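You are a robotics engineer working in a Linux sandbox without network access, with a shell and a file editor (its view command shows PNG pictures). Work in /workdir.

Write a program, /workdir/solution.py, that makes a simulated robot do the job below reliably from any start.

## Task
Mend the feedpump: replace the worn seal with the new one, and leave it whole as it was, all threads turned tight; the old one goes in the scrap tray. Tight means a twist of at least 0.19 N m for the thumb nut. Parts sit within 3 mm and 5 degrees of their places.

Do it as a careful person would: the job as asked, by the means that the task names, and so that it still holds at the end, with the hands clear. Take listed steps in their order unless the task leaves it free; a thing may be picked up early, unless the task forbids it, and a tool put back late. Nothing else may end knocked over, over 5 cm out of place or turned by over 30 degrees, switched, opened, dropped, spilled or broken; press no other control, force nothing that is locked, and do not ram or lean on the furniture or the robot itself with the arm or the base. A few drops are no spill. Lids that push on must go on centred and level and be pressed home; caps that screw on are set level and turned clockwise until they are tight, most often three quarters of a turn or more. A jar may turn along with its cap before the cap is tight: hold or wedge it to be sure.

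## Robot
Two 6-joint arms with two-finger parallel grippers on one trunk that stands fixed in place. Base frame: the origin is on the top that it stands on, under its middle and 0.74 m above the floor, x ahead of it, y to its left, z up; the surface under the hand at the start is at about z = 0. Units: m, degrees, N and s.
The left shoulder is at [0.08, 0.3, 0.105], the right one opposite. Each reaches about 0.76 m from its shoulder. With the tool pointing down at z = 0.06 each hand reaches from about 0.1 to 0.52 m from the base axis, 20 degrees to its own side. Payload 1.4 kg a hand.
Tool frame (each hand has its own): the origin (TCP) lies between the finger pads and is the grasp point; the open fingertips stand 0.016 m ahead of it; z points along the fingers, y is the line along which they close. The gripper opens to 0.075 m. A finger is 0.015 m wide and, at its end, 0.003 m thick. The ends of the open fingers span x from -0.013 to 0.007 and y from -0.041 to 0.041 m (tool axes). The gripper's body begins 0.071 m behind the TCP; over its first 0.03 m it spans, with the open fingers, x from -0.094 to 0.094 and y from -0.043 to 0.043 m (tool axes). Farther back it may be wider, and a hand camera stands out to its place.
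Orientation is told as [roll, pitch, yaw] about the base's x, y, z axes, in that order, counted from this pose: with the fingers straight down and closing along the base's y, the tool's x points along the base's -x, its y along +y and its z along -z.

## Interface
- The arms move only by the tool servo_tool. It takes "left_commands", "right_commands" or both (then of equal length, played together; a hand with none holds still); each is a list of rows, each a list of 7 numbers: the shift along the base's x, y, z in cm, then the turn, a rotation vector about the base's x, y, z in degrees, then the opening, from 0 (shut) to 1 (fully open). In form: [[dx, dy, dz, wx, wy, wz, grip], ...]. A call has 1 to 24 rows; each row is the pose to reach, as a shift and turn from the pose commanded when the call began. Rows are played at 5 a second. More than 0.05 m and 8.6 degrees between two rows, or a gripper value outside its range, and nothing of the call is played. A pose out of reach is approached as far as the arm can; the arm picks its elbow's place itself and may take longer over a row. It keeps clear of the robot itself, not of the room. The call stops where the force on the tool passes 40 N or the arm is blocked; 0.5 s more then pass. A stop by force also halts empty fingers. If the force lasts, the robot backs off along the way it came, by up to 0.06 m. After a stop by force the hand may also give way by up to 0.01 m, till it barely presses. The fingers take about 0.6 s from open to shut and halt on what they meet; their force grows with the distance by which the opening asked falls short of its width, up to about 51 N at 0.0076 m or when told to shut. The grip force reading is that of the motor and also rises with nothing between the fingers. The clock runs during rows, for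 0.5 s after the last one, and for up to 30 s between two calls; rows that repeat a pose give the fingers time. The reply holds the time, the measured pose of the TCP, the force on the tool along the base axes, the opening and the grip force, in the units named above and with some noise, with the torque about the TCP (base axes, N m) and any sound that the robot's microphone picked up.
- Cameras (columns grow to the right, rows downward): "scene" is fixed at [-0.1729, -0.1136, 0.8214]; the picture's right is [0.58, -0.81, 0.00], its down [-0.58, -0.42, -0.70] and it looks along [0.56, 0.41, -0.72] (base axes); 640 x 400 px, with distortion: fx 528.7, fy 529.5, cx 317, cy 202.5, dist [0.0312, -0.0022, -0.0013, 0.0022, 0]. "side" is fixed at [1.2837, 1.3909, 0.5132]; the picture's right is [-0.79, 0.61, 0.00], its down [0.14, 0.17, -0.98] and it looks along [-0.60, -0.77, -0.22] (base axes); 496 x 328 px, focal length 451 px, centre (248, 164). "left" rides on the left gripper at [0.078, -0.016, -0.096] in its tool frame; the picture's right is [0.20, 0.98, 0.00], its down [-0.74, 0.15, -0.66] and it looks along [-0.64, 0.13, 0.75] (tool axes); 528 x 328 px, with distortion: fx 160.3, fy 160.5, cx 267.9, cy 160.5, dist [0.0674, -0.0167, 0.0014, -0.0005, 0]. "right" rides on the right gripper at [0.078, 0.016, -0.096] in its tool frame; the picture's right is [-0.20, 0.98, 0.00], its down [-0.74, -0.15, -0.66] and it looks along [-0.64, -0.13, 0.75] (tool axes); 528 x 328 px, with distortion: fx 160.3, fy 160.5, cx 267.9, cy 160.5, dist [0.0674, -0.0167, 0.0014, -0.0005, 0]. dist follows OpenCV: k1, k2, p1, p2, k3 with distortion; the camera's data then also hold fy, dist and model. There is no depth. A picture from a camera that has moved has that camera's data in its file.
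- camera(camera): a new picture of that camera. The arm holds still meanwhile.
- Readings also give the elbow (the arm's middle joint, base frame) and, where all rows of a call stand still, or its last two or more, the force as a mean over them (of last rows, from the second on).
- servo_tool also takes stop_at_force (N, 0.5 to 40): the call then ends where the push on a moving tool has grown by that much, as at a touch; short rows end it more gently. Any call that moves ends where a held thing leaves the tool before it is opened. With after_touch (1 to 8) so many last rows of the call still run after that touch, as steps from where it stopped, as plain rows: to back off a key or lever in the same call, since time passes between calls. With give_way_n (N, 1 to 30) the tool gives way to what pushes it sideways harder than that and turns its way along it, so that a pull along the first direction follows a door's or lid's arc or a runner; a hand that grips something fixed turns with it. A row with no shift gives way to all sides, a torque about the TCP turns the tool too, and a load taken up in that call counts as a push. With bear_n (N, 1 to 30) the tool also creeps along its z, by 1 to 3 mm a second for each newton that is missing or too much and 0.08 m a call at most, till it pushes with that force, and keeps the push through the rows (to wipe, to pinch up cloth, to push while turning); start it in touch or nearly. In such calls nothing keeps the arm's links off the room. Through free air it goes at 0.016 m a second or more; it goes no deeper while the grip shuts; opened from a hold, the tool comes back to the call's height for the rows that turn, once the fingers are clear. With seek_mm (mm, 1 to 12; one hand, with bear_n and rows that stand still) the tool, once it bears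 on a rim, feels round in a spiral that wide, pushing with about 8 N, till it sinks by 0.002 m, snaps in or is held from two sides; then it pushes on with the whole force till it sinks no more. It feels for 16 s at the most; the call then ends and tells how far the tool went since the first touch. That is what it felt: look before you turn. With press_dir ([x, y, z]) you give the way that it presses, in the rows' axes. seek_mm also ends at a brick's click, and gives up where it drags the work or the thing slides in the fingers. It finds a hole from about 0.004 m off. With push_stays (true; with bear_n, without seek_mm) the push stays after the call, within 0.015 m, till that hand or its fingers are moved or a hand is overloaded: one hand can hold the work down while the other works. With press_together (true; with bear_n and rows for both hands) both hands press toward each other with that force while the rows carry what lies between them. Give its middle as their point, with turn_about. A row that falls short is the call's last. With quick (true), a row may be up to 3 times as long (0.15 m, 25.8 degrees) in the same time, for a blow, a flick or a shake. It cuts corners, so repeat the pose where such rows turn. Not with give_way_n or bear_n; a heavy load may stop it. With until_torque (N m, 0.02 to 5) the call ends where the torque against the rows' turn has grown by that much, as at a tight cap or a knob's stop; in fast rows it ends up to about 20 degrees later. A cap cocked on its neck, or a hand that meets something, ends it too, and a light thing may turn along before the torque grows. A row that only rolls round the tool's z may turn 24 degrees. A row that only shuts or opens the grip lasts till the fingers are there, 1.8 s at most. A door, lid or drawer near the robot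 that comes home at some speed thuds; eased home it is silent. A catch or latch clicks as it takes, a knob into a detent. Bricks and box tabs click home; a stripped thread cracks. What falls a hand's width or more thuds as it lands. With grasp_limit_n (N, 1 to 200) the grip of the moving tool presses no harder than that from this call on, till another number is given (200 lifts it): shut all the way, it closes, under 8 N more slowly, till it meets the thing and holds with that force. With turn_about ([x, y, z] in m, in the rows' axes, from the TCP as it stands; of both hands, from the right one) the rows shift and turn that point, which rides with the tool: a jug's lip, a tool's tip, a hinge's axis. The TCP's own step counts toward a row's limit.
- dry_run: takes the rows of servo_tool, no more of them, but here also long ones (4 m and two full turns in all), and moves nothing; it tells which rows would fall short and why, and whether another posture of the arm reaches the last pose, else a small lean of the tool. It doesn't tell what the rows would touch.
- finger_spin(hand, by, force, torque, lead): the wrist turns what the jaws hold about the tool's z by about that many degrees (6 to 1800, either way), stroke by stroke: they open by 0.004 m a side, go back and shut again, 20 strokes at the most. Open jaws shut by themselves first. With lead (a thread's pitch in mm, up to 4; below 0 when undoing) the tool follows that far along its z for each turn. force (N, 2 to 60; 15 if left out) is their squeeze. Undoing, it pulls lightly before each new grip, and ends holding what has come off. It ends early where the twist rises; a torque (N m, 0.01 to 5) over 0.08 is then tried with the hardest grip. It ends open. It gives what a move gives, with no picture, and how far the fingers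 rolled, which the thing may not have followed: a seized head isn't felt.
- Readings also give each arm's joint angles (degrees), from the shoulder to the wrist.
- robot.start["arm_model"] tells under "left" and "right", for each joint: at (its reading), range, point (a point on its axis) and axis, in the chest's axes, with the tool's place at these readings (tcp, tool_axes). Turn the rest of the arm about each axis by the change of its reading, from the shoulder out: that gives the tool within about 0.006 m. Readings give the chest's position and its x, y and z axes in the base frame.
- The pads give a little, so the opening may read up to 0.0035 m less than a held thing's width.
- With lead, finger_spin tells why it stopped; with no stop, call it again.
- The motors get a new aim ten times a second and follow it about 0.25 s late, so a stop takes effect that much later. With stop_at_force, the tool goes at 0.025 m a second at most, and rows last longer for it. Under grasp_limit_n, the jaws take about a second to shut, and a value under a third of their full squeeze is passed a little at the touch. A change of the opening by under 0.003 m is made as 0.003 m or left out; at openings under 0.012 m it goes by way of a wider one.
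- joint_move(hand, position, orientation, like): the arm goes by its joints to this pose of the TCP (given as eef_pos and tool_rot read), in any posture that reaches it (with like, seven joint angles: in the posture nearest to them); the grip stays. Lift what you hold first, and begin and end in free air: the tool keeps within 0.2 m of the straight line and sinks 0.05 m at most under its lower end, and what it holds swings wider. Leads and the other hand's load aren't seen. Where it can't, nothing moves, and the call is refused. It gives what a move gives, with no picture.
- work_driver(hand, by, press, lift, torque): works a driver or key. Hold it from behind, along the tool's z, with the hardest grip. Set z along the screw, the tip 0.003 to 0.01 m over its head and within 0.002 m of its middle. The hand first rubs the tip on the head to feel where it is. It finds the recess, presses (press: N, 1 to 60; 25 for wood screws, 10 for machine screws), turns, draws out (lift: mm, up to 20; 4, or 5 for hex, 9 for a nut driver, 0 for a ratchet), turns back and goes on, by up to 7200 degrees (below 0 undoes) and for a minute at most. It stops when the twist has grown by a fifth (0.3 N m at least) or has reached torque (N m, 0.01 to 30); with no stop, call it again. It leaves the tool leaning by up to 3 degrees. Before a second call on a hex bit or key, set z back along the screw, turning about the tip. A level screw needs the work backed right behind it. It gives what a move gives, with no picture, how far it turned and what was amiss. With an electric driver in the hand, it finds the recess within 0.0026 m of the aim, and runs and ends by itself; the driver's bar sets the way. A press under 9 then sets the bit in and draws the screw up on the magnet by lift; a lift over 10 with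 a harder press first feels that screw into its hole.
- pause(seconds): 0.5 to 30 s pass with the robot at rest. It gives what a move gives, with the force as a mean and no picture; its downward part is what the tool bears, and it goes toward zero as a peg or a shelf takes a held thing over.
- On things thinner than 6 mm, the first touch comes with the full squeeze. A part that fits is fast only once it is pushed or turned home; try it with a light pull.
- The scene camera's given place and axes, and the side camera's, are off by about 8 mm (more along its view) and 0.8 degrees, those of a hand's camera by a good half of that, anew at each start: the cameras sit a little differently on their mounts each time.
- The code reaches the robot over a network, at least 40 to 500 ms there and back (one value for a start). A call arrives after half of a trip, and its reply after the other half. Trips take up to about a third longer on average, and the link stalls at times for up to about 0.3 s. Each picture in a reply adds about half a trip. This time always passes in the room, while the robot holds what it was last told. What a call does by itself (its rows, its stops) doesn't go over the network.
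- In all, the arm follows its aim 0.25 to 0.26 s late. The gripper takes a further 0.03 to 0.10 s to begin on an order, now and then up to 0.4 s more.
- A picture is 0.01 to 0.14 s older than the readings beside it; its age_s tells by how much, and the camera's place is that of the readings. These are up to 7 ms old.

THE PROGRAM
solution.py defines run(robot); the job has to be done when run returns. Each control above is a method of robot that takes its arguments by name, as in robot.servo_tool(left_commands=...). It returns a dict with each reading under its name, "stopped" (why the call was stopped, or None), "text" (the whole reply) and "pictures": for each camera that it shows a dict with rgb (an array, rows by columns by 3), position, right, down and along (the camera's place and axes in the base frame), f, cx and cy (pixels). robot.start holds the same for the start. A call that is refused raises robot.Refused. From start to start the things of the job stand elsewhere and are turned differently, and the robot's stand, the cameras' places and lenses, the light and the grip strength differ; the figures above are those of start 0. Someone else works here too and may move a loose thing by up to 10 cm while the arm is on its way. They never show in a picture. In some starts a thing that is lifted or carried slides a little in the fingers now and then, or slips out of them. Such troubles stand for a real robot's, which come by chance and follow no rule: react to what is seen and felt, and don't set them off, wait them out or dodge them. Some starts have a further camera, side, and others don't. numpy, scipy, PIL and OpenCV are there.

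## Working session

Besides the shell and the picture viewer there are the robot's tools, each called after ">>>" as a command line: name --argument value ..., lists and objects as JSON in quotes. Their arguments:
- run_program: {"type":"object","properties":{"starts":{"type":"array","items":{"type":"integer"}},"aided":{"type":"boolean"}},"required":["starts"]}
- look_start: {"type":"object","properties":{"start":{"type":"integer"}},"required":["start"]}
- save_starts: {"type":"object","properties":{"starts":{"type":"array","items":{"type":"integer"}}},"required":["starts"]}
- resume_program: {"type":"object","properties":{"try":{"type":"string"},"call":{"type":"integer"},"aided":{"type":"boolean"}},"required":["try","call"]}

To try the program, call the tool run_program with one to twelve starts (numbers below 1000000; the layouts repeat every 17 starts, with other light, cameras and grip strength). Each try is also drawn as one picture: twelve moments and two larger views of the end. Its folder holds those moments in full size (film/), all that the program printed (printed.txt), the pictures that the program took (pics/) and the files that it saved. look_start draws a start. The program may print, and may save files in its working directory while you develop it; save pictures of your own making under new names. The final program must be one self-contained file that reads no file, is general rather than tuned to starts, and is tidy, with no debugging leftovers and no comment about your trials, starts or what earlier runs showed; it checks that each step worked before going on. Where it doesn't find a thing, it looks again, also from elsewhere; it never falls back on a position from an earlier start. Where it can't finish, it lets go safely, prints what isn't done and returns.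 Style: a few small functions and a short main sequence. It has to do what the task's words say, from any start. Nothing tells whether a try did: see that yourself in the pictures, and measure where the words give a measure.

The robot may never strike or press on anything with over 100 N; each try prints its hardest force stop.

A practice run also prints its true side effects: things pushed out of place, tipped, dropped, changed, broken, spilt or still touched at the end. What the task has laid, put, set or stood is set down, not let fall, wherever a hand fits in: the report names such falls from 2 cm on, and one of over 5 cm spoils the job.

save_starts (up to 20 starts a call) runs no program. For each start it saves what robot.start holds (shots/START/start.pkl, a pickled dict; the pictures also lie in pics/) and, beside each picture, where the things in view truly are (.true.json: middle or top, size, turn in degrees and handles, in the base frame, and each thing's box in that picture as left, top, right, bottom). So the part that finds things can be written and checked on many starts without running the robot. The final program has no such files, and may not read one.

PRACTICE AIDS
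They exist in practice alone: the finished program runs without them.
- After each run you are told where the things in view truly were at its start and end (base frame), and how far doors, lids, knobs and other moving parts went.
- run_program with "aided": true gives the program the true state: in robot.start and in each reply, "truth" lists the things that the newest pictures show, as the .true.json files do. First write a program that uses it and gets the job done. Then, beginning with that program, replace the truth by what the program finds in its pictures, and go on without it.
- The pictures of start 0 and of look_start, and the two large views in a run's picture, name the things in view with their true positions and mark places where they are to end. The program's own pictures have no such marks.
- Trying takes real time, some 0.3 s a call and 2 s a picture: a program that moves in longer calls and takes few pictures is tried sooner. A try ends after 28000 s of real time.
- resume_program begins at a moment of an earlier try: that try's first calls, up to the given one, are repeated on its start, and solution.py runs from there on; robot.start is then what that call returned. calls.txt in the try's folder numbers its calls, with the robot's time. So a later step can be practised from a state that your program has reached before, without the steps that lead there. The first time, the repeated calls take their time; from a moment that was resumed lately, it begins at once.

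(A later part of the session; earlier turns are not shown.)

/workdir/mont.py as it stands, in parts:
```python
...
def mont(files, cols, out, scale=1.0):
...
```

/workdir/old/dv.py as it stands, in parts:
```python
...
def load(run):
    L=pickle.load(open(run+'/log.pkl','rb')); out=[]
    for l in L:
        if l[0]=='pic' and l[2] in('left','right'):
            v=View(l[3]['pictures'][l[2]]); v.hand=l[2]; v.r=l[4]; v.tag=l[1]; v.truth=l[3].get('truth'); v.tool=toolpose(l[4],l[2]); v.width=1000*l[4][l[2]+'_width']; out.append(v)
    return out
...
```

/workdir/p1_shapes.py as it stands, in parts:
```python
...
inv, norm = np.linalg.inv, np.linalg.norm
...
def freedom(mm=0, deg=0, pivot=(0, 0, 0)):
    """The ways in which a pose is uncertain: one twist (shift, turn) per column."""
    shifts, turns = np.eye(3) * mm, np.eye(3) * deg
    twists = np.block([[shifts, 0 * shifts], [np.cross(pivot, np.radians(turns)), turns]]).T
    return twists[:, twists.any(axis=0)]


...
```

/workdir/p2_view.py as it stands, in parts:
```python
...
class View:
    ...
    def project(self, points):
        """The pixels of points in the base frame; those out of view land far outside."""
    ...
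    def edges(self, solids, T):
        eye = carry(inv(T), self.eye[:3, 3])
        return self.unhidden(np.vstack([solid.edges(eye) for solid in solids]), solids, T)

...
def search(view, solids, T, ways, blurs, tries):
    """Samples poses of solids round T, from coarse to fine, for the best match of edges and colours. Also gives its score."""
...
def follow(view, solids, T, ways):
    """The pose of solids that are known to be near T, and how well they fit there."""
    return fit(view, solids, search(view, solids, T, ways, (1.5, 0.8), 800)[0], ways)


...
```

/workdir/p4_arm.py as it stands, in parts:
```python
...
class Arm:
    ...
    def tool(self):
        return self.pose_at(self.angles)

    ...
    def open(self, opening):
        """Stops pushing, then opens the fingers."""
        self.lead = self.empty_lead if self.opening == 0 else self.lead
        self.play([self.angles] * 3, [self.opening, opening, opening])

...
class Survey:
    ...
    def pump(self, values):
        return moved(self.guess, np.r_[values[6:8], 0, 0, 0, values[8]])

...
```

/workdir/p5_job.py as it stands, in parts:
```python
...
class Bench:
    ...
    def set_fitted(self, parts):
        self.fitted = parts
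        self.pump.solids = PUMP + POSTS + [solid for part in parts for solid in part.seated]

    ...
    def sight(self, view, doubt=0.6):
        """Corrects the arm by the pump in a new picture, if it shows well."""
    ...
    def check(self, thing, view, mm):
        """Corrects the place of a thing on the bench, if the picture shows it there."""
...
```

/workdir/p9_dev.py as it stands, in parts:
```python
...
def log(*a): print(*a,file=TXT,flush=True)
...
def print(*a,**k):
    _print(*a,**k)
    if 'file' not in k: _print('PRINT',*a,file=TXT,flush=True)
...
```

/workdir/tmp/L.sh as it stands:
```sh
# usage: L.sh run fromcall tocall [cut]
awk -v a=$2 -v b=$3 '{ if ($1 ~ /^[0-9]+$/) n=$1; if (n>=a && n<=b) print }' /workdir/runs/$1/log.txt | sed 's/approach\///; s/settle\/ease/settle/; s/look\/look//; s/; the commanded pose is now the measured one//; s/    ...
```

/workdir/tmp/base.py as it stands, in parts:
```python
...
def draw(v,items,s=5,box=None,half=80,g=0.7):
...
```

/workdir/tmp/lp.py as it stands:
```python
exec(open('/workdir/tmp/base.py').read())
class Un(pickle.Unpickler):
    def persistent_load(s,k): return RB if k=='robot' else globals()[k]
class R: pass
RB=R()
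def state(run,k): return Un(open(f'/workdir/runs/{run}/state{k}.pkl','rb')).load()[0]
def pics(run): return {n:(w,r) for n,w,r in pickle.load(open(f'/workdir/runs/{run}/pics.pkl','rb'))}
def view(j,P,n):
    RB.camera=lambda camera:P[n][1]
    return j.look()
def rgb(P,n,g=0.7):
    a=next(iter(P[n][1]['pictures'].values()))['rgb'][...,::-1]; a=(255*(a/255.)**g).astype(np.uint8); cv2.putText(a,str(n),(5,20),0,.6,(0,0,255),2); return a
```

```bash
cd /workdir; sh tmp/L.sh 019_start0 15 101 150 "unscrew t?xx|sight" | grep -v "^ *\. settle"; sh tmp/L.sh 019_start0 243 266 150 "travel"
```

```text
15 PIC begin/measure_pump/ 
 . measure_pump [407.4 276.1] 6 views, offsets [ 0.1 -0.2 -0.8 -2.5 1.6 -2.4]
 . hunt scrap tray [0.52, 0.68, 0.7, 0.76, 0.69, 0.82] [201.7 1.7 0. ][ 0. 0. -179.9]
 . hunt new seal [0.83, 0.82, 0.84] [ 19.9 114.1 0. ][ 0. 0. 130.2]
==== step 1 take off the thumb nut call 15 cpu 13
16 t40 unscrew/surround/travel [ 25.5 -13.3 153.6][ 0.8 -0.4 40. ] F [ 5 -1 2] w38.1 g0 
17 t41 unscrew/surround/travel [ 28.7 -0.7 152.5][ 0.5 -0.3 24. ] F [3 0 1] w38.1 g0 
18 t44 unscrew/surround/settle [ 28.8 -0.3 153.8][ 0.6 0.2 23.2] F [ 0 -1 0] w38.1 g0 
19 PIC unscrew/surround/see_pump/ 
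20 t48 unscrew/surround/settle [ 27.9 0.5 133.5][ 0.1 0. 23.7] F [1 0 1] w38.1 g0 
21 t51 unscrew/surround/settle [ 29. -0.3 130.7][-0. -0.1 24. ] F [-2 1 -1] w38.1 g0 
22 t57 unscrew [ 25.2 -0.4 129.7][-0.5 0.2 24.2] F [ 5 -2 3] w37.8 g0 
23 t63 unscrew [ 26. 0.5 130.1][-0.5 -0.2 24.3] F [ 4 -1 2] w37.8 g0 
24 t68 unscrew [ 26.1 -1.3 130.9][-0.1 -0.1 24.2] F [ 5 -1 2] w38.1 g0 
25 t74 unscrew [ 25.8 -0.4 129.7][-0.5 0.1 24.2] F [4 0 1] w38.1 g0 
26 t80 unscrew [ 24.7 0.3 131.2][-0.4 -0. 24.4] F [ 5 -1 2] w37.8 g0 
27 t85 unscrew [ 25.6 -0.9 130.2][-0.4 -0.1 23.9] F [6 0 3] w37.8 g0 
28 t91 unscrew [ 26.9 -1.1 130.5][-0.4 -0.1 24.1] F [ 4 -2 2] w38.6 g0 
29 t97 unscrew [ 25.4 -1.4 130.6][-0.4 -0. 24. ] F [ 4 -1 2] w37.5 g0 
30 t102 unscrew [ 26.6 -0.1 130.4][-0.1 -0.1 24.1] F [ 4 -1 1] w37.8 g0 
31 t108 unscrew [ 24.9 -0.3 129.8][-0.5 -0.1 24. ] F [4 0 2] w37.8 g0 
32 t114 unscrew [ 25.4 -0.2 129.5][-0.2 -0.2 24.2] F [4 0 3] w37.8 g0 
33 t116 unscrew [ 28.9 -2.6 136.5][ 0.5 -0.1 115.8] F [-3 -1 -1] w24.9 g30 
34 t118 unscrew/move [ 27.8 -1.8 139. ][ 0.5 -0.6 115.8] F [-1 0 -2] w24.9 g30 
35 t120 unscrew [ 25.1 -0.5 134. ][-0.7 0.2 24.4] F [ 5 -2 1] w37.8 g0 
36 t125 unscrew [ 23.6 -0.4 129.5][-0.3 0.4 24.2] F [ 6 -1 2] w37.5 g0 
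37 t128 unscrew [ 28.7 -4. 136.8][ 0.3 0.7 115.8] F [-2 0 -1] w24.6 g31 
38 t129 unscrew/move [ 28.4 -4.1 139.4][ 0.4 0.1 115.9] F [ 0 0 -3] w24.6 g30 
39 t132 unscrew [ 24.8 0.1 134.9][-0.6 0.3 24.2] F [5 0 1] w37.8 g0 
40 t137 unscrew [ 24.1 -0.2 129.8][-0.5 0.4 23.9] F [ 5 -2 1] w38.6 g0 
41 t140 unscrew [ 31.9 -8.7 137.2][ 0.6 1.5 115.7] F [-3 1 -2] w24.4 g29 
42 t141 unscrew/move [ 31. -8.2 139.2][ 0.5 1.2 116. ] F [-1 0 -2] w24.4 g29 
43 t143 unscrew [ 23.9 -1.3 134.5][-0.5 0.5 24.4] F [-1 1 -1] w38.4 g0 
44 t149 unscrew [ 26.8 0.1 129.7][-0.2 -0.2 24. ] F [ 4 -1 1] w37.5 g0 
45 t152 unscrew [ 27.8 -1.2 135.7][ 0.6 -0.3 115.8] F [2 1 0] w24.6 g30 
46 t153 unscrew/move [ 27.8 -2.2 137.2][ 0.5 -0.5 115.9] F [ 0 0 -3] w24.6 g30 
47 t155 unscrew [ 24.8 -1.4 134.5][-0.7 0.1 24.4] F [ 5 -1 2] w37.5 g0 
48 t161 unscrew [ 25.6 -0.2 131. ][-0.3 -0.2 24.2] F [4 0 2] w37.8 g0 
49 t164 unscrew [ 26.1 1.5 134. ][ 0.2 -1.1 114.5] F [-3 0 0] w24.1 g29 
50 t165 unscrew/move [ 26.4 1.7 138.9][ 0.5 -1.7 115.6] F [3 0 0] w24.1 g29 
51 t166 unscrew/hold/shut [ 26.4 1.4 138.9][ 0.4 -1.6 115.8] F [ 1 0 -1] w24.1 g50 
 . hold thumb nut part in tool [ 2.4 -0. 16.5]
52 t168 unscrew/lift/move [ 27. 0.4 148.9][ 0.7 -2.9 115.8] F [ 0 0 -2] w24.1 g50 
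53 t171 unscrew/lift/settle [ 26.8 -0.9 154.6][ 0.9 -3.8 116.4] F [-1 0 0] w24.1 g50 
54 t174 unscrew/lift/settle [ 29.9 -1.4 158.6][ 0.9 -3.9 116.5] F [0 0 0] w24.1 g50 
 . free_spot [ 0. -100. 0.][ 0. 0. 45.]
55 t175 set_down/travel/move [ 28.9 -0.6 172.7][ 1.4 -6.7 116.6] F [ 1 0 -2] w24.1 g50 
56 t178 set_down/travel [ -1.9 -98.4 103.1][ 0.3 -1.3 160. ] F [4 0 0] w24.1 g50 
57 t180 set_down/travel/move [ -3.3 -97.5 40. ][ 0. -2.5 160.1] F [0 0 2] w24.1 g50 
58 t183 set_down/settle [ -3.6 -98.5 29.2][ 0.4 -2. 160.9] F [-1 0 -1] w24.1 g50 
59 t186 set_down/settle [ -1.8 -100. 25.2][ 0.7 -1.5 160.6] F [-1 0 -1] w24.1 g51 
60 t189 set_down/touch_down/ease [ -4.3 -98.1 17.5][ 0.2 -2.5 160.9] F [3 0 4] w24.1 g50 
 . touch_down 1.0
61 t191 set_down/let_go/open [ -4.6 -98.4 17.6][ 0.3 -2.5 160.8] F [1 0 1] w38.1 g0 
62 t192 set_down/let_go/move [ -3.2 -99.1 37.4][ 0.4 -2.2 160.8] F [-2 0 -1] w38.1 g0 
==== step 2 take off the thumb nut call 62 cpu 15
63 t194 unscrew/surround/travel/move [ -3.6 -99.4 71.9][ 0.4 -2.1 160.8] F [ 0 0 -1] w38.1 g0 
64 t199 unscrew/surround/travel [-31.5 -33.8 155.7][ 6. -0.8 57. ] F [ 0 0 -1] w38.1 g0 
65 t202 unscrew/surround/travel [-28.8 -2.3 175.8][ 6.5 1.6 31.2] F [-2 0 -1] w38.1 g0 
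66 t202 unscrew/surround/travel/move [-29.3 -2.3 161.2][ 4.1 1.3 30.8] F [-2 1 0] w38.1 g0 
67 t206 unscrew/surround/settle [-28.1 -1.5 154.6][ 2.9 1. 30.4] F [ 0 1 -2] w38.1 g0 
68 PIC unscrew/surround/see_pump/ | TRUTH thumb nut [ -3.5 -98.3 7. 116. 0. ] [-28.3 -0. 117. 0. 0. ]
69 t210 unscrew/surround/settle [-28.5 0.2 133.2][ 0.3 0. 30.4] F [ 0 -1 -1] w38.1 g0 
70 t213 unscrew/surround/settle [-28.6 0.9 130.9][ 0.1 -0. 30.7] F [-1 0 1] w38.1 g0 
71 t219 unscrew [-29.2 -1.5 128.6][-0.9 0.1 30.8] F [ 6 -1 1] w38.1 g0 
72 t224 unscrew [-29.4 -2.4 129.2][-0.7 0. 31.2] F [4 0 1] w37.8 g0 
73 t230 unscrew [-29.6 -2.6 128.4][-1. 0. 31.] F [ 5 -1 1] w37.8 g0 
74 t236 unscrew [-29. -2. 129.2][-0.9 -0.1 31.1] F [-2 0 0] w37.5 g0 
75 t241 unscrew [-29. -1.8 129. ][-0.8 0. 31. ] F [5 1 2] w37.5 g0 
76 t247 unscrew [-28.5 -2.2 128.9][-0.7 0. 31.1] F [2 0 0] w37.5 g0 
77 t253 unscrew [-28.9 -2. 128.9][-1. 0. 31.1] F [ 6 -1 3] w37.5 g0 
78 t258 unscrew [-29.3 -1.7 129.3][-0.9 -0.2 31.1] F [ 5 -1 3] w37.5 g0 
79 t264 unscrew [-29.2 -1.6 129.6][-1. -0.1 30.9] F [4 0 0] w37.5 g0 
80 t270 unscrew [-28.5 -1.2 128.2][-1. -0.2 30.9] F [ 6 -1 2] w37.5 g0 
81 t275 unscrew [-28.3 -2.1 129.1][-0.9 0. 31. ] F [5 0 3] w37.8 g0 
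82 t278 unscrew [-24. -3.4 138.1][ 0.8 -2.8 122.5] F [-4 0 0] w24.6 g30 
83 t279 unscrew/move [-24.7 -2.3 140.6][ 1.1 -4.3 122.7] F [6 0 1] w24.6 g30 
84 t281 unscrew [-28.1 -1. 132.3][-0.6 -0.1 31.2] F [4 0 1] w37.8 g0 
85 t287 unscrew [-28.3 -1. 129.9][-0.6 -0.4 30.8] F [ 0 1 -1] w37.8 g0 
86 t290 unscrew [-24.4 -1.2 137.2][ 0.3 -2.8 122.7] F [-5 -1 -3] w23.5 g20 
87 t291 unscrew/move [-25.1 -0.5 141.3][ 0.7 -4.8 122.7] F [4 0 2] w23.5 g20 
88 t293 unscrew/hold/shut [-25.1 -0.7 141.3][ 0.6 -4.8 122.7] F [3 0 1] w23.0 g49 
 . hold thumb nut part in tool [-0.4 -0. 20. ]
89 t294 unscrew/lift/move [-24.6 -1.6 150.1][ 1. -6.3 122.7] F [3 0 1] w23.0 g48 
90 t297 unscrew/lift/settle [-25.5 -2.9 155.3][ 1.5 -7.2 123.1] F [-1 -1 -2] w23.0 g49 
 . free_spot [ -60. -100. 0.][ 0. 0. 15.]
91 t299 set_down/travel/move [-27.6 -0.5 171.7][ 2.1 -10.2 123.3] F [ 4 -1 1] w23.0 g49 
92 t301 set_down/travel [ -59.3 -101.2 84. ][ 0.9 -4.1 138.2] F [4 1 0] w23.0 g49 
93 t302 set_down/travel/move [ -60.8 -102.5 42.5][ 1.3 -5.6 138.2] F [-2 -2 0] w23.0 g49 
94 t305 set_down/settle [ -58.5 -101.2 30. ][ 0.7 -4.8 137.8] F [-1 0 -1] w23.0 g49 
95 t308 set_down/touch_down/ease [ -60.2 -100.2 18.4][ 0.7 -5.2 137.7] F [1 0 1] w23.0 g49 
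 . touch_down -1.5
96 t310 set_down/let_go/open [ -60.2 -100.5 18.3][ 0.7 -5.1 137.7] F [ 0 -1 0] w38.1 g0 
97 t312 set_down/let_go/move [ -56.2 -102.1 36.4][ 0.5 -4.3 137.6] F [ 2 0 -1] w38.1 g0 
==== step 3 take off the clamp bar call 97 cpu 17
98 t313 take_off/travel/move [ -57.2 -101. 72.4][ 0.5 -4.3 137.6] F [-2 -1 -2] w38.1 g0 
99 t316 take_off/travel [ 6.7 -2. 203.7][ -3.3 -17.1 -179.5] F [2 0 0] w38.1 g0 
100 t317 take_off/travel/move [ 8.7 -1. 145.4][ -0.6 -14.8 179.8] F [3 0 3] w38.1 g0 
101 t320 take_off/settle [ 8.9 -1.6 140.1][ 0.4 -14.7 179.7] F [-1 0 -1] w38.1 g0 
246 t650 pick_up/settle [ 86.4 -99.8 42.5][ 0.3 -14.9 178.8] F [-2 0 -1] w37.8 g0 
 . settle lead [-0.2 -0. 0. -0.4 0. -0.2] miss [ 0. -0.1 1.5 0.1 0.3 -0. ]
247 PIC pick_up/ | TRUTH pump head [-0.7 0.7 82. 0. 0. ]; clamp bar [ 62.2 -173.9 5. 4. 0. ]
 . sight True [0.53, 0.41] bias [-2.1 -0.6 -1.2 -0.7 -0.5 0.5]
 . check clamp bar False [0.81, 0.44, 0.32] [ 77.9 -99.2 0. ][ 0. 0. -1.]
249 PIC pick_up/hunt/lookouts/ | TRUTH worn seal [202.2 -2.8 9. -31. 0. ]
 . sight True [0.32, 0.54, 0.81, 0.81, 0.49, 0.43] bias [-3.3 0.1 0.1 -0.3 -0.5 0.2]
251 PIC pick_up/hunt/lookouts/ 
 . sight True [0.0, 0.95, 0.58, 0.58, 0.56, 0.56] bias [ 0. -0.3 -0. -0.8 -0.7 -0.1]
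256 PIC pick_up/hunt/lookouts/ 
 . sight True [0.0, 0.0, 0.0, 0.98, 0.66] bias [ 1.5 2.6 -0.9 -0.1 -0.8 0. ]
258 PIC pick_up/hunt/lookouts/ 
 . sight True [0.48, 0.0, 0.0, 0.0, 0.57, 0.57] bias [-0.9 -0.2 -0.2 -0.2 -0.4 -0.2]
260 PIC pick_up/hunt/lookouts/ 
 . sight True [0.0, 0.0, 0.0, 0.0, 0.58, 0.58] bias [ 0.3 -1.2 -0.2 -0.4 -0. -0.3]
262 PIC pick_up/hunt/lookouts/ 
 . sight True [0.91, 0.94, 0.7, 0.0, 0.59, 0.6] bias [ 0.8 1.1 -0.4 0. -0.6 0.3]
264 PIC pick_up/hunt/lookouts/ 
 . sight True [0.79, 0.73, 0.0, 0.0, 0.74] bias [ 0. -0.3 -1. -0.5 0. -0.5]
266 PIC pick_up/hunt/lookouts/ 
 . sight True [0.0, 0.38, 0.0, 0.0, 0.54, 0.34] bias [ 0.3 -1.2 -2.6 -0.8 -0.3 -0.3]
 . hunt clamp bar [0.63, 0.65, 0.64, 0.65] [ 62.4 -172.6 0. ][ 0. 0. -175.5]
PRINT fit the clamp bar: the clamp bar is out of reach
PRINT fit the clamp bar: the clamp bar is out of reach
PRINT fit the clamp bar: the clamp bar is out of reach
PRINT fit the clamp bar: the clamp bar is out of reach
PRINT fit the clamp bar: the clamp bar is out of reach
PRINT Not done: fit the clamp bar, fit a thumb nut, screw it down, fit a thumb nut, screw it down, tighten the other nut again, take the hand away
END call 266 t 718.8 cpu 68
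```

```bash
cd /workdir; cat > tmp/S.sh <<'E'
# summary of a batch: S.sh 019
for d in /workdir/runs/$1_start*; do echo "-- $(basename $d) $(tail -1 $d/log.txt)"; awk '{ if ($1 ~ /^[0-9]+$/) n=$1; if ($1=="====") k=$3; if (k>0 && ($1=="PRINT" || $2=="hunt" || $0 ~ /check .* False/ || $0 ~ /out of reach, app/ || $0 ~ /REFUSED/) && $0 !~ /Not done|whole again/) print k, n, $0 }' $d/log.txt | sed 's/   */ /g' | cut -c1-${2:-130} | uniq -f2 | head -${3:-8}; done
E
sh tmp/S.sh 019 120 5
```

```text
-- 019_start0 END call 266 t 718.8 cpu 68
10 247 . check clamp bar False [0.81, 0.44, 0.32] [ 77.9 -99.2 0. ][ 0. 0. -1.]
10 266 . hunt clamp bar [0.63, 0.65, 0.64, 0.65] [ 62.4 -172.6 0. ][ 0. 0. -175.5]
10 266 PRINT fit the clamp bar: the clamp bar is out of reach
-- 019_start10 END call 243 t 581.7 cpu 107
-- 019_start11 END call 368 t 925.4 cpu 51
-- 019_start15 END call 307 t 737.6 cpu 54
13 307 PRINT fit a thumb nut: the hand finds no clear way
-- 019_start2 END call 403 t 935.0 cpu 61
8 161 . check seal collar False [0.09, 0.05, 0.09] [ -41.9 -139.8 0. ][ 0. 0. 30.1]
8 163 . hunt seal collar [0.74] [ 4.5 -212.5 0. ][ 0. 0. 140.]
13 292 . check thumb nut False [0.35, 0.35, 0.35] [ -0.2 -97.7 0. ][ 0. 0. 60.4]
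13 299 . hunt thumb nut [0.39, 0.55, 0.25, 0.3] [ -5.9 -94.9 0. ][ 0. 0. 139.2]
13 305 . check thumb nut False [0.4, 0.4, 0.4] [ -5.7 -95. -0.2][ 0. 0. 139.3]
-- 019_start3 END call 352 t 816.4 cpu 47
-- 019_start4 END call 359 t 847.8 cpu 53
-- 019_start5 END call 209 t 495.4 cpu 31
9 205 PRINT fit the pump head: stopped in row 4 (left hand): the held thing left the tool; the commanded pose is now the
-- 019_start6 END call 379 t 936.0 cpu 53
13 301 . check thumb nut False [0.37, 0.37, 0.37] [-43.3 -99. 0. ][ 0. 0. 29.7]
13 309 . hunt thumb nut [0.58, 0.59, 0.59, 0.4] [-45. -95.9 0. ][ 0. 0. 139.8]
-- 019_start7 END call 377 t 894.5 cpu 62
7 159 . check new seal False [0.82, 0.82, 0.82] [ 87.1 -21.2 0. ][ 0. 0. 141.7]
-- 019_start8 END call 358 t 860.4 cpu 51
-- 019_start9 END call 346 t 877.1 cpu 46
```

```bash
cd /workdir; sh tmp/L.sh 019_start15 296 307 170 ; sh tmp/L.sh 019_start7 152 166 170 "travel"; sh tmp/L.sh 019_start15 130 160 170 "settle|sight"; cat > tmp/h4.py <<'E'
exec(open('/workdir/tmp/lp.py').read())
P=pics('019_start2'); Q=pics('019_start0'); W=pics('019_start6'); S=pics('019_start5')
mont([rgb(P,292),rgb(P,305),rgb(W,301),rgb(Q,247),rgb(Q,249),rgb(S,208)],2,'tmp/o.png',1.3)
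E
python3 tmp/h4.py
```

```text
296 t718 screw_down [-30.9 -1.5 130. ][-0.6 0.4 39.8] F [3 5 2] w24.4 g38 
297 t721 screw_down [-28. -0.1 131.2][ 0.3 -0.5 -111.8] F [2 3 2] w38.5 g0 
298 t724 screw_down [-30.7 -1.3 130.1][-0.7 0.4 39.7] F [2 4 1] w24.4 g33 
299 t727 screw_down [-28. -0.4 131.2][ 0.5 -0.3 -111.9] F [2 3 1] w38.5 g0 
300 t730 screw_down [-28.1 -0.8 130.6][ -0.1 -0.4 149.6] F [-1 -1 0] w24.4 g33 stopped in row 8 (right hand): the torque grew by the amount asked ['stopped in row 8 (righ
301 t731 screw_down/open [-28.7 -1.4 130.4][ -0.1 -0.5 150.3] F [ 0 -1 0] w38.5 g0 
302 t732 screw_down/twist_home [-31. 2.3 128.6][ 0.2 0.2 -175.2] F [3 2 0] w38.5 g0 
303 t734 screw_down/twist_home/shut [-30.8 -0.5 128.9][ 0.6 0. -175.3] F [1 4 0] w24.4 g57 
304 t735 screw_down/twist_home [-31.4 0.1 128.5][ -0.1 -0.5 177.4] F [0 0 0] w24.2 g57 stopped in row 4 (right hand): the torque grew by the amount asked ['stopped in row
305 t737 screw_down/twist_home/open [-31.2 0.2 128.6][ -0.1 -0.5 177.5] F [0 0 1] w38.1 g0 
306 t738 screw_down/check_nut/move [-29.9 -0.3 150.1][ -0.2 -0.6 177.5] F [-1 -2 -3] w38.1 g0 
307 PIC screw_down/check_nut/see_pump/ | TRUTH clamp bar [ 0. 0. 106. -1. 0.]; thumb nut [ 0. -99. 7. -108. 0.] [ -28. 0. 117. -138. 0.]
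 . sight True [0.55, 0.55] bias [ 0.3 0.9 -0.9 -0.1 -0. -0.2]
 . check_nut [0.62] [-28. -0. 111.][0. 0. 0.]
==== step 13 fit a thumb nut call 307 cpu 49
PRINT fit a thumb nut: the hand finds no clear way
PRINT fit a thumb nut: the hand finds no clear way
PRINT fit a thumb nut: the hand finds no clear way
PRINT fit a thumb nut: the hand finds no clear way
PRINT fit a thumb nut: the hand finds no clear way
PRINT Not done: fit a thumb nut, screw it down, tighten the other nut again, take the hand away
END call 307 t 737.6 cpu 54
152 t396 pick_up/drag_clear/touch_down/ease [126.7 1. 26.1][ -0.3 -20.8 82.2] F [-1 0 4] w0.0 g38 
 . touch_down 0.9
153 t399 pick_up/drag_clear/move [ 91.1 -13.4 24.6][ -0.9 -21.8 82.2] F [ 1 -4 1] w0.0 g38 
154 t400 pick_up/drag_clear/move [ 91.1 -13.9 41. ][ -1.2 -21.3 82.2] F [ 0 0 -1] w0.0 g38 
158 t408 pick_up/drag_clear/settle [ 86.6 -24.4 40.5][ -0.1 -19.9 82. ] F [-1 1 -1] w0.0 g37 
 . settle lead [ 0.1 -0.1 0. -0.1 0.1 0.1] miss [ 0.2 0.1 0.3 -0. 0.2 0.2]
159 PIC pick_up/drag_clear/ | TRUTH new seal [ 96.2 -18.4 5. -82. 0. ]
 . sight True [0.49, 0.46] bias [-0.1 1.6 0.3 0.7 -0. 0.1]
 . check new seal False [0.82, 0.82, 0.82] [ 87.1 -21.2 0. ][ 0. 0. 141.7]
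160 t413 pick_up/drag_clear/touch_down/ease [ 86.9 -22.7 28. ][ 0.3 -20.9 81.6] F [-2 1 8] w0.0 g37 
 . touch_down 2.8
161 t416 pick_up/drag_clear/move [126.5 -15.1 29.4][ 1.7 -22.3 81.1] F [1 2 3] w0.0 g38 
162 t417 pick_up/drag_clear/move [126.3 -15.1 46.1][ 1.8 -22.2 81. ] F [ 2 -2 0] w0.0 g37 
166 t427 pick_up/settle [132. -22.3 41.5][ -0.2 -0.2 -173.4] F [0 1 0] w33.1 g0 
 . settle lead [ 0. 0.3 -0.3 -0. -0. 0.2] miss [-0.6 0.8 0. 0. -0.3 -0.1]
130 t347 scrap/travel/move [ 1.1 0.7 160. ][ -0.3 -0.3 165.1] F [-2 -2 -2] w19.4 g57 
131 t349 scrap/travel [200.3 -1.3 130. ][ 0.3 0.6 119.3] F [3 0 2] w19.4 g57 
132 t350 scrap/travel/move [200.6 -1.2 95. ][ 0.1 0.3 119.1] F [2 1 2] w19.4 g56 
133 PIC scrap/ | TRUTH support ring [ 0. 0. 66. -1. 0.]; worn seal [201. 2. 85. -46. 1.]
 . check scrap tray True [0.81, 0.82, 0.82] [200.3 -0.3 -2.6][ 0. 0. 89.8]
134 t351 scrap/set_down/travel/move [200.6 -1.8 110.2][ 0.2 0.7 119.1] F [ 1 1 -2] w19.4 g57 
135 t352 scrap/set_down/travel [200.4 -1.3 124.1][ 0.2 0.5 119. ] F [ 0 1 -2] w19.4 g57 
136 t354 scrap/set_down/travel/move [199.9 1. 42.3][ -0.1 -0.4 119. ] F [0 2 3] w19.4 g57 
138 t360 scrap/set_down/touch_down/ease [199.3 -0.9 19.4][ 0.2 -0.3 118.6] F [0 1 2] w19.4 g57 
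 . touch_down -2.5
139 t361 scrap/set_down/let_go/open [199.6 -1.2 19.7][ 0.3 -0.3 118.5] F [-1 0 0] w33.2 g0 
140 t362 scrap/set_down/let_go/move [200. -2.5 37.8][ 0.4 0.2 118.5] F [ 0 0 -1] w33.4 g0 
==== step 7 fit the new seal call 140 cpu 28
141 t364 pick_up/travel/move [199.4 -0.4 108.6][ 0.5 0.3 118.6] F [-1 0 -2] w33.4 g0 
142 t370 pick_up/travel [-140.7 66.9 82.1][ -0.6 -0.4 -132.5] F [-1 -4 -1] w33.4 g0 
143 t372 pick_up/travel [-237. -5.8 45.1][ -0.6 -0.2 -105. ] F [-2 -7 -2] w33.4 g0 
146 PIC pick_up/ | TRUTH scrap tray [205. 3. 13. 0. 0.]
 . check new seal True [0.51, 0.51, 0.5] [-236.4 -16.7 0. ][ 0. 0. 90.6]
147 t382 pick_up/touch_down/ease [-236.6 -11.6 22.5][ -0.9 1.4 -104.5] F [ 1 -1 4] w33.4 g0 
 . touch_down 6.0
148 PIC pick_up/ 
 . check new seal True [0.67, 0.65, 0.65] [-235.3 -12.8 6. ][ 0. 0. 90.6]
149 t385 pick_up/ease [-236.5 -11.4 23.8][ -0.5 0.2 -104.5] F [-1 -2 0] w33.4 g0 
150 t387 pick_up/hold/shut [-236.5 -11.3 23.7][ -0.5 0.2 -104.4] F [ 0 -2 0] w19.8 g57 
 . hold new seal part in tool [-1.2 0. 17.7]
151 t388 pick_up/lift/move [-234.7 -11.4 39.9][ -0.1 0.2 -104.4] F [-2 -9 -3] w19.8 g57 
152 t391 put_on/align/travel [ -2.4 1.3 171.9][ -1.9 -1. -164.4] F [2 2 1] w19.8 g57 
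153 t392 put_on/align/travel/move [ 2.4 -0. 127.4][ -0.4 0.5 -164.8] F [0 1 2] w19.8 g56 
156 PIC put_on/align/see_pump/ | TRUTH new seal [ 0. 0. 102. -12. 1.]
 . align new seal [0.53] in tool [-3.1 -0.2 17.6] at [-0.1 0.8 96.6][-0.7 -1.3 29.9]
157 t401 put_on/ease [ 1.6 1.6 105.2][ -0.9 -1.6 -164.7] F [ 0 -2 -1] w19.8 g57 
158 t405 put_on/touch_down/ease [ 0.8 1.6 87.4][ -1.1 -1.9 -164.7] F [1 0 3] w19.8 g57 
 . touch_down -0.1
159 t406 put_on/let_go/open [ 0.7 1.3 87.4][ -1.1 -1.9 -164.6] F [-1 -2 -1] w32.8 g0 
160 t408 put_on/let_go/move [ 1.6 1.5 104.6][ -0.7 -1.5 -164.7] F [ 0 0 -1] w32.8 g0 
==== step 8 fit the seal collar call 160 cpu 31
```

View /workdir/tmp/o.png

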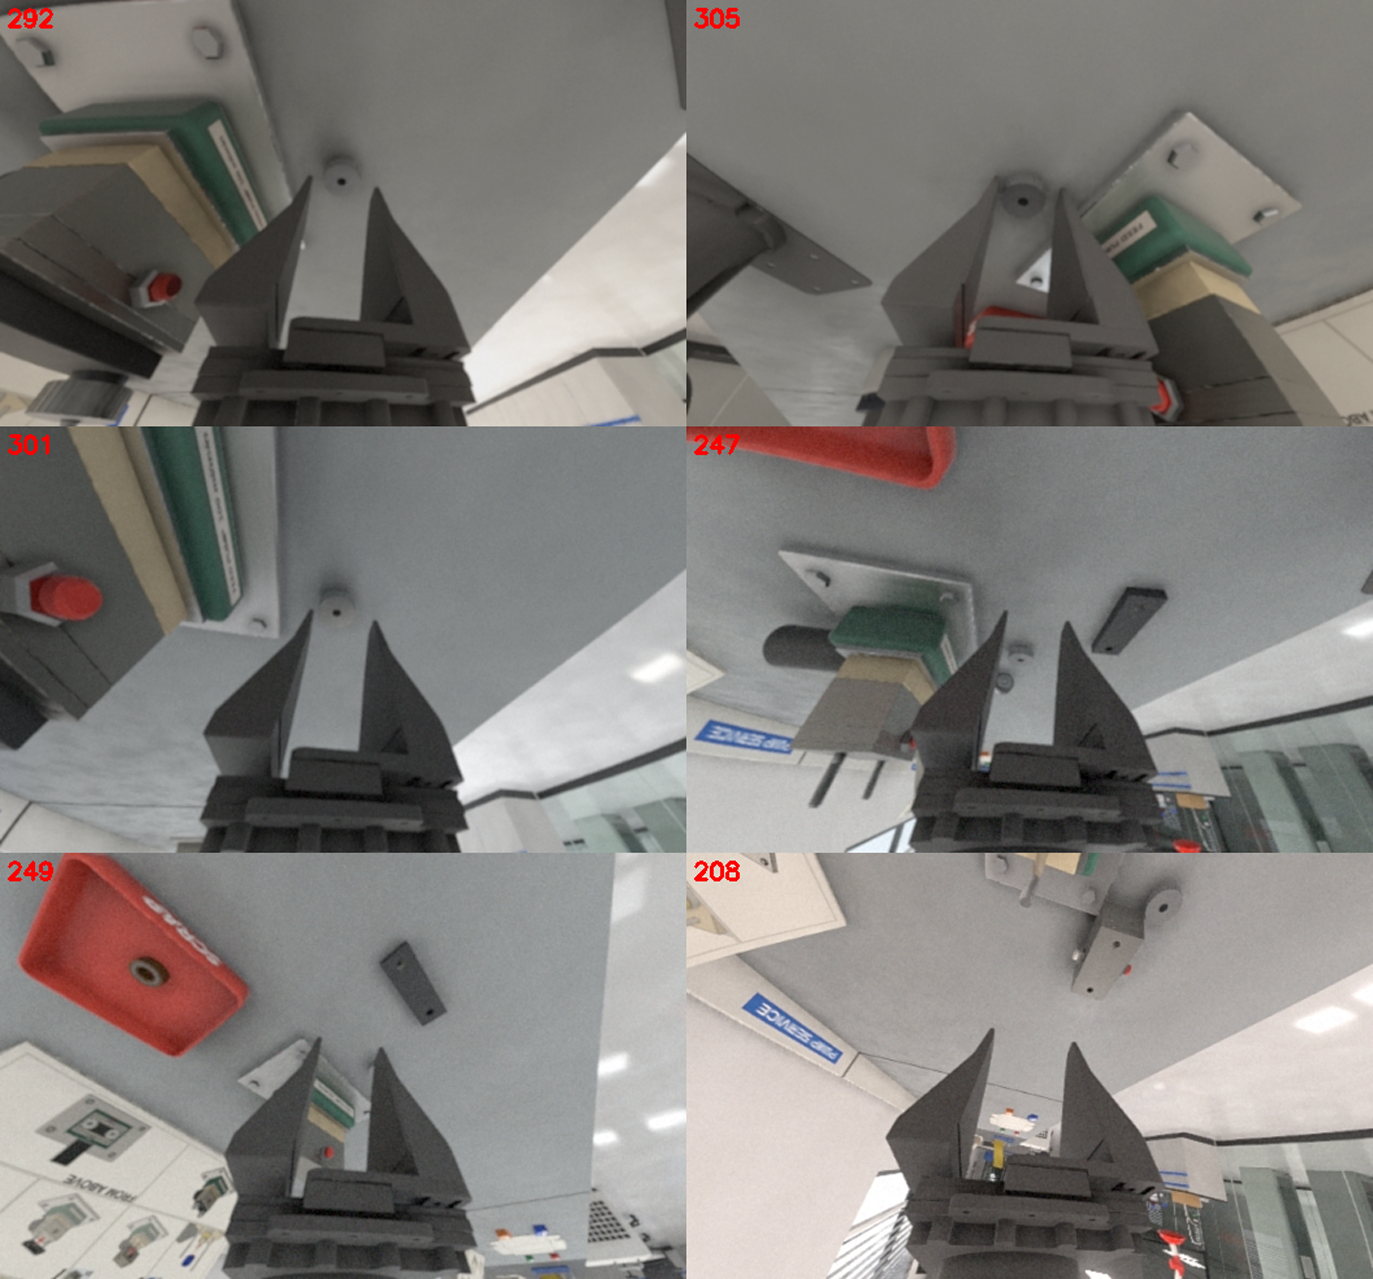

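```bash
cd /workdir; cat > tmp/A.py <<'E'
import re,sys,glob,numpy as np
names=['new seal','seal collar','pump head','clamp bar','thumb nut']
for d in sorted(glob.glob('/workdir/runs/%s_start*'%sys.argv[1])):
    out=[]; tr={}; n=0; eases=0; cur=None; maxlead=0
    for l in open(d+'/log.txt'):
        if 'TRUTH' in l:
            for part in l.split('TRUTH')[1].split(';'):
                nm=part.strip().split(' [')[0]; vs=[np.array(v.split(),float) for v in re.findall(r'\[([^\]]*)\]',part)]
                tr[nm]=max(vs,key=lambda v:v[2])
        if 'align/see_pump' in l: n+=1
        if '. align' in l:
            nm=[k for k in names if k in l][0]; at=np.array(re.findall(r'at \[([^\]]*)\]',l)[0].split(),float); h={'new seal':5,'seal collar':4.6,'pump head':20,'clamp bar':4.4,'thumb nut':6.5}[nm]
            t=tr.get(nm,np.zeros(5)); cur='%s %d(%+.0f%+.0f%+.0f)'%(nm.split()[1][0],n,t[0]-at[0],t[1]-at[1],t[2]-h-at[2]) if tr else '%s %d'%(nm.split()[1][0],n); n=0; eases=0
        if cur and 'put_on/ease' in l: eases+=1
        if cur and '. touch_down' in l: out.append(cur+('f%d'%eases if eases>1 else '')+' '+l.split()[-1]); cur=None
        m=re.search(r'settle lead \[([^\]]*)\]',l)
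        if m: maxlead=max(maxlead,np.abs(np.array(m.group(1).split(),float)).max())
    print(d.split('start')[1],' | '.join(out),'lead',maxlead)
E
python3 tmp/A.py 019; grep -h "set_down/touch" -A1 runs/019*/log.txt | grep "\. touch" | awk '{printf "%s ",$3}'; echo; grep -h "pick_up/touch" -A1 runs/019*/log.txt | grep "\. touch" | awk '{printf "%s ",$3}'; echo; grep -h "check_nut \[" runs/019*/log.txt | sed 's/.*check_nut//; s/\]\[.*//' | tr -d '\n' | sed 's/   */ /g'; echo; for s in 2 3 4 6 7 8 9 11 15; do echo -n "$s: "; grep -c "unscrew/move" runs/019_start$s/log.txt; done | tr '\n' ' '
```

```text
0 s 2(-0-0+0) 0.2 | c 2(-1+0-1) 0.3 | h 1(-2+0-1) 0.6 lead 1.7
10  lead 0
11 s 2(-1-0-0) 0.5 | c 1(+0+0-0) 0.2 | h 1(+0-0-1) 0.4 | b 3(+1+0+1) -0.8 | n 3(-1+0-1) 0.1 | n 2(-0-0-1) 0.8 lead 1.8
15 s 1(+0-1+0) -0.1 | c 1(-1+0-1) 0.6 | h 4(+1-0+0) -0.1 | b 4(+2+0+1)f10 -0.8 | n 4(-1+0-1) -0.4 lead 1.5
2 s 1(-0+1-1) 0.4 | c 1(-0-0-1) 0.2 | h 2(+1-0-0) -0.0 | b 1(+1+0+0) -0.8 | n 2(-0+0-0) -0.2 | n 4(+1-0+0) -0.9 lead 1.9
3 s 1(+0-0+0) 0.1 | c 1(+0-0+0) -0.7 | h 4(-0-0-1) -0.3 | b 3(+1+0+0) -1.1 | n 2(+0+0-0) -0.8 | n 2(+1-0+1) -1.3 lead 1.7
4 s 1(+0-1-0) 0.7 | c 2(-0-1+0) -0.3 | h 2(-0-0-0) -0.5 | b 2(-0-0+1) -0.4 | n 4(-2-1-0) -0.3 | n 3(-1-1-1) -0.4 lead 1.6
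5 s 1(+1+1+1) -1.0 | c 1(+1+0+0) -1.0 lead 1.7
6 s 3(-1+0-1) 0.5 | c 4(-2-0-0) 0.6 | h 1(+1+0+0) -0.1 | b 2(+2+0+0) -0.2 | n 3(-0+1-1) -0.5 | n 2(-1+0-0) -0.2 lead 1.9
7 s 2(+1+0+0) 0.0 | c 1(+1+0+1) -0.5 | h 2(-0+0-2) 1.7 | b 2(+2+0+1)f2 -0.2 | n 2(-0-0+0) -0.5 | n 1(+1+1-0) -0.5 lead 1.5
8 s 3(+0+0+0) -0.4 | c 1(-0-1-0) 0.1 | h 1(+1+0+0) 0.3 | b 3(+1+0+1) -0.3 | n 2(+1+0-0) -0.1 | n 4(+1-0+0) -0.7 lead 2.3
9 s 1(+1-0+0) -0.6 | c 1(-0-1+0) -0.5 | h 1(+1-1-0) -0.5 | b 2(+0-1+0) -0.8 | n 1(-0-1-0) -1.0 | n 3(+0-1+1) -1.6 lead 1.3
1.0 -1.5 0.1 3.1 0.6 -0.2 -1.6 -2.8 -2.1 2.0 1.6 1.1 2.0 -0.4 4.7 2.7 -0.6 -2.5 -1.4 -1.5 0.7 0.2 -0.9 2.2 -1.4 -2.0 -2.9 -0.8 -2.0 -0.1 -1.0 -1.8 -1.4 1.5 0.0 1.8 -2.5 -2.8 -2.8 1.3 -3.5 2.6 -1.1 -1.4 0.2 2.7 -1.0 0.2 -2.5 -2.4 -0.8 -0.0 -0.8 3.2 -2.4 -1.3 2.0 3.1 -1.4 -0.4 -2.2 -2.9 -1.8 1.0 0.5 2.3 
-0.5 1.1 -0.3 5.2 2.1 0.6 0.9 0.8 0.8 6.0 0.0 0.1 0.8 0.3 0.5 0.1 0.3 0.4 -0.6 -0.2 -0.1 -0.4 -0.5 -0.4 2.2 -2.9 -0.2 -1.1 -0.1 -1.0 0.0 0.9 0.1 1.0 1.8 0.6 0.9 -3.4 -0.1 -0.3 0.3 -0.4 1.1 2.1 -0.3 2.3 1.2 0.2 0.5 1.3 0.3 0.4 1.3 -0.1 0.3 -0.5 -1.2 -1.0 0.2 -0.2 -1.1 2.2 -0.4 
 [0.53] [-28. 0. 110.8 [0.58] [ 28.3 0.2 111.3 [0.58] [-27.9 0.1 110.7 [0.62] [-28. -0. 111. [0.55] [-28.2 -0.2 110.6 [0.57] [ 28. -0.2 111. [0.54] [-27.9 0.1 110.5 [0.71] [-28. -0.2 110.9 [0.71] [ 28.1 0. 111.4 [0.72] [-28. -0.2 111. [0.49] [-27.9 0.2 110.8 [0.68] [ 28.1 -0.2 111. [0.56] [-27.9 -0.1 111.1 [0.54] [-28. -0.1 110.9 [0.48] [ 28.2 -0.1 111.9 [0.61] [-28. -0.1 110.8 [0.67] [-28.1 -0.3 111. [0.73] [ 28. -0.2 111.5 [0.67] [-28. -0.1 110.8 [0.65] [-27.9 -0. 110.9 [0.61] [ 28. -0. 111.3 [0.65] [-27.9 -0.1 111.2 [0.7] [-28. -0.1 111. [0.71] [ 28.2 0. 111. [0.64] [-27.9 0.1 110.9
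2: 2 3: 2 4: 2 6: 2 7: 2 8: 2 9: 2 11: 2 15: 2 
```

```bash
cd /workdir; cat > tmp/h5.py <<'E'
exec(open('/workdir/tmp/lp.py').read())
ims=[]
for run in ('019_start15','019_start7','019_start6'):
    j=state(run,10); P=pics(run); ns=[n for n in P if 'align' in P[n][0] and n>pickle.load(open(f'/workdir/runs/{run}/state10.pkl','rb'),) ] if 0 else None
    n0=Un(open(f'/workdir/runs/{run}/state10.pkl','rb')).load()[1]; n1=Un(open(f'/workdir/runs/{run}/state11.pkl','rb')).load()[1]
    n=[n for n in P if 'align' in P[n][0] and n0<n<n1][-1]; j2=state(run,11); j2.set_fitted(j.fitted); j2.arm.width=25; j2.held=j2.bar
    v=view(j2,P,n); print(j2.sight(v)); T=j2.arm.tool@inv(j2.grip); T,sh=follow(v,j2.bar.solids,T,freedom((2,2,1),1.5)); print(sh,(inv(j2.pump.at)@T)[:3,3])
    ims.append(draw(v,[(v.edges(j2.bar.solids,T),T),(v.edges(j2.pump.solids,j2.pump.at),j2.pump.at)],s=4,half=75,box=v.project(T[None,:3,3])[0]-(0,20),g=0.5))
j=state('019_start6',9); P=pics('019_start6'); n0=Un(open(f'/workdir/runs/019_start6/state9.pkl','rb')).load()[1]
for n in [n for n in P if n>n0][:3]:
    j.arm.width=52; v=view(j,P,n); T=j.head.at; j.check(j.head,v,5); ims.append(draw(v,[(v.edges(j.head.solids,j.head.at),j.head.at)],s=4,half=75,box=(268,115),g=0.6))
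mont(ims,3,'tmp/o.png')
E
python3 tmp/h5.py
```

```text
True
0.6692826747894287 [  0.84   0.63 127.64]
True
0.808497965335846 [  0.     0.22 127.96]
True
0.7102546691894531 [  0.54  -0.72 129.32]
```

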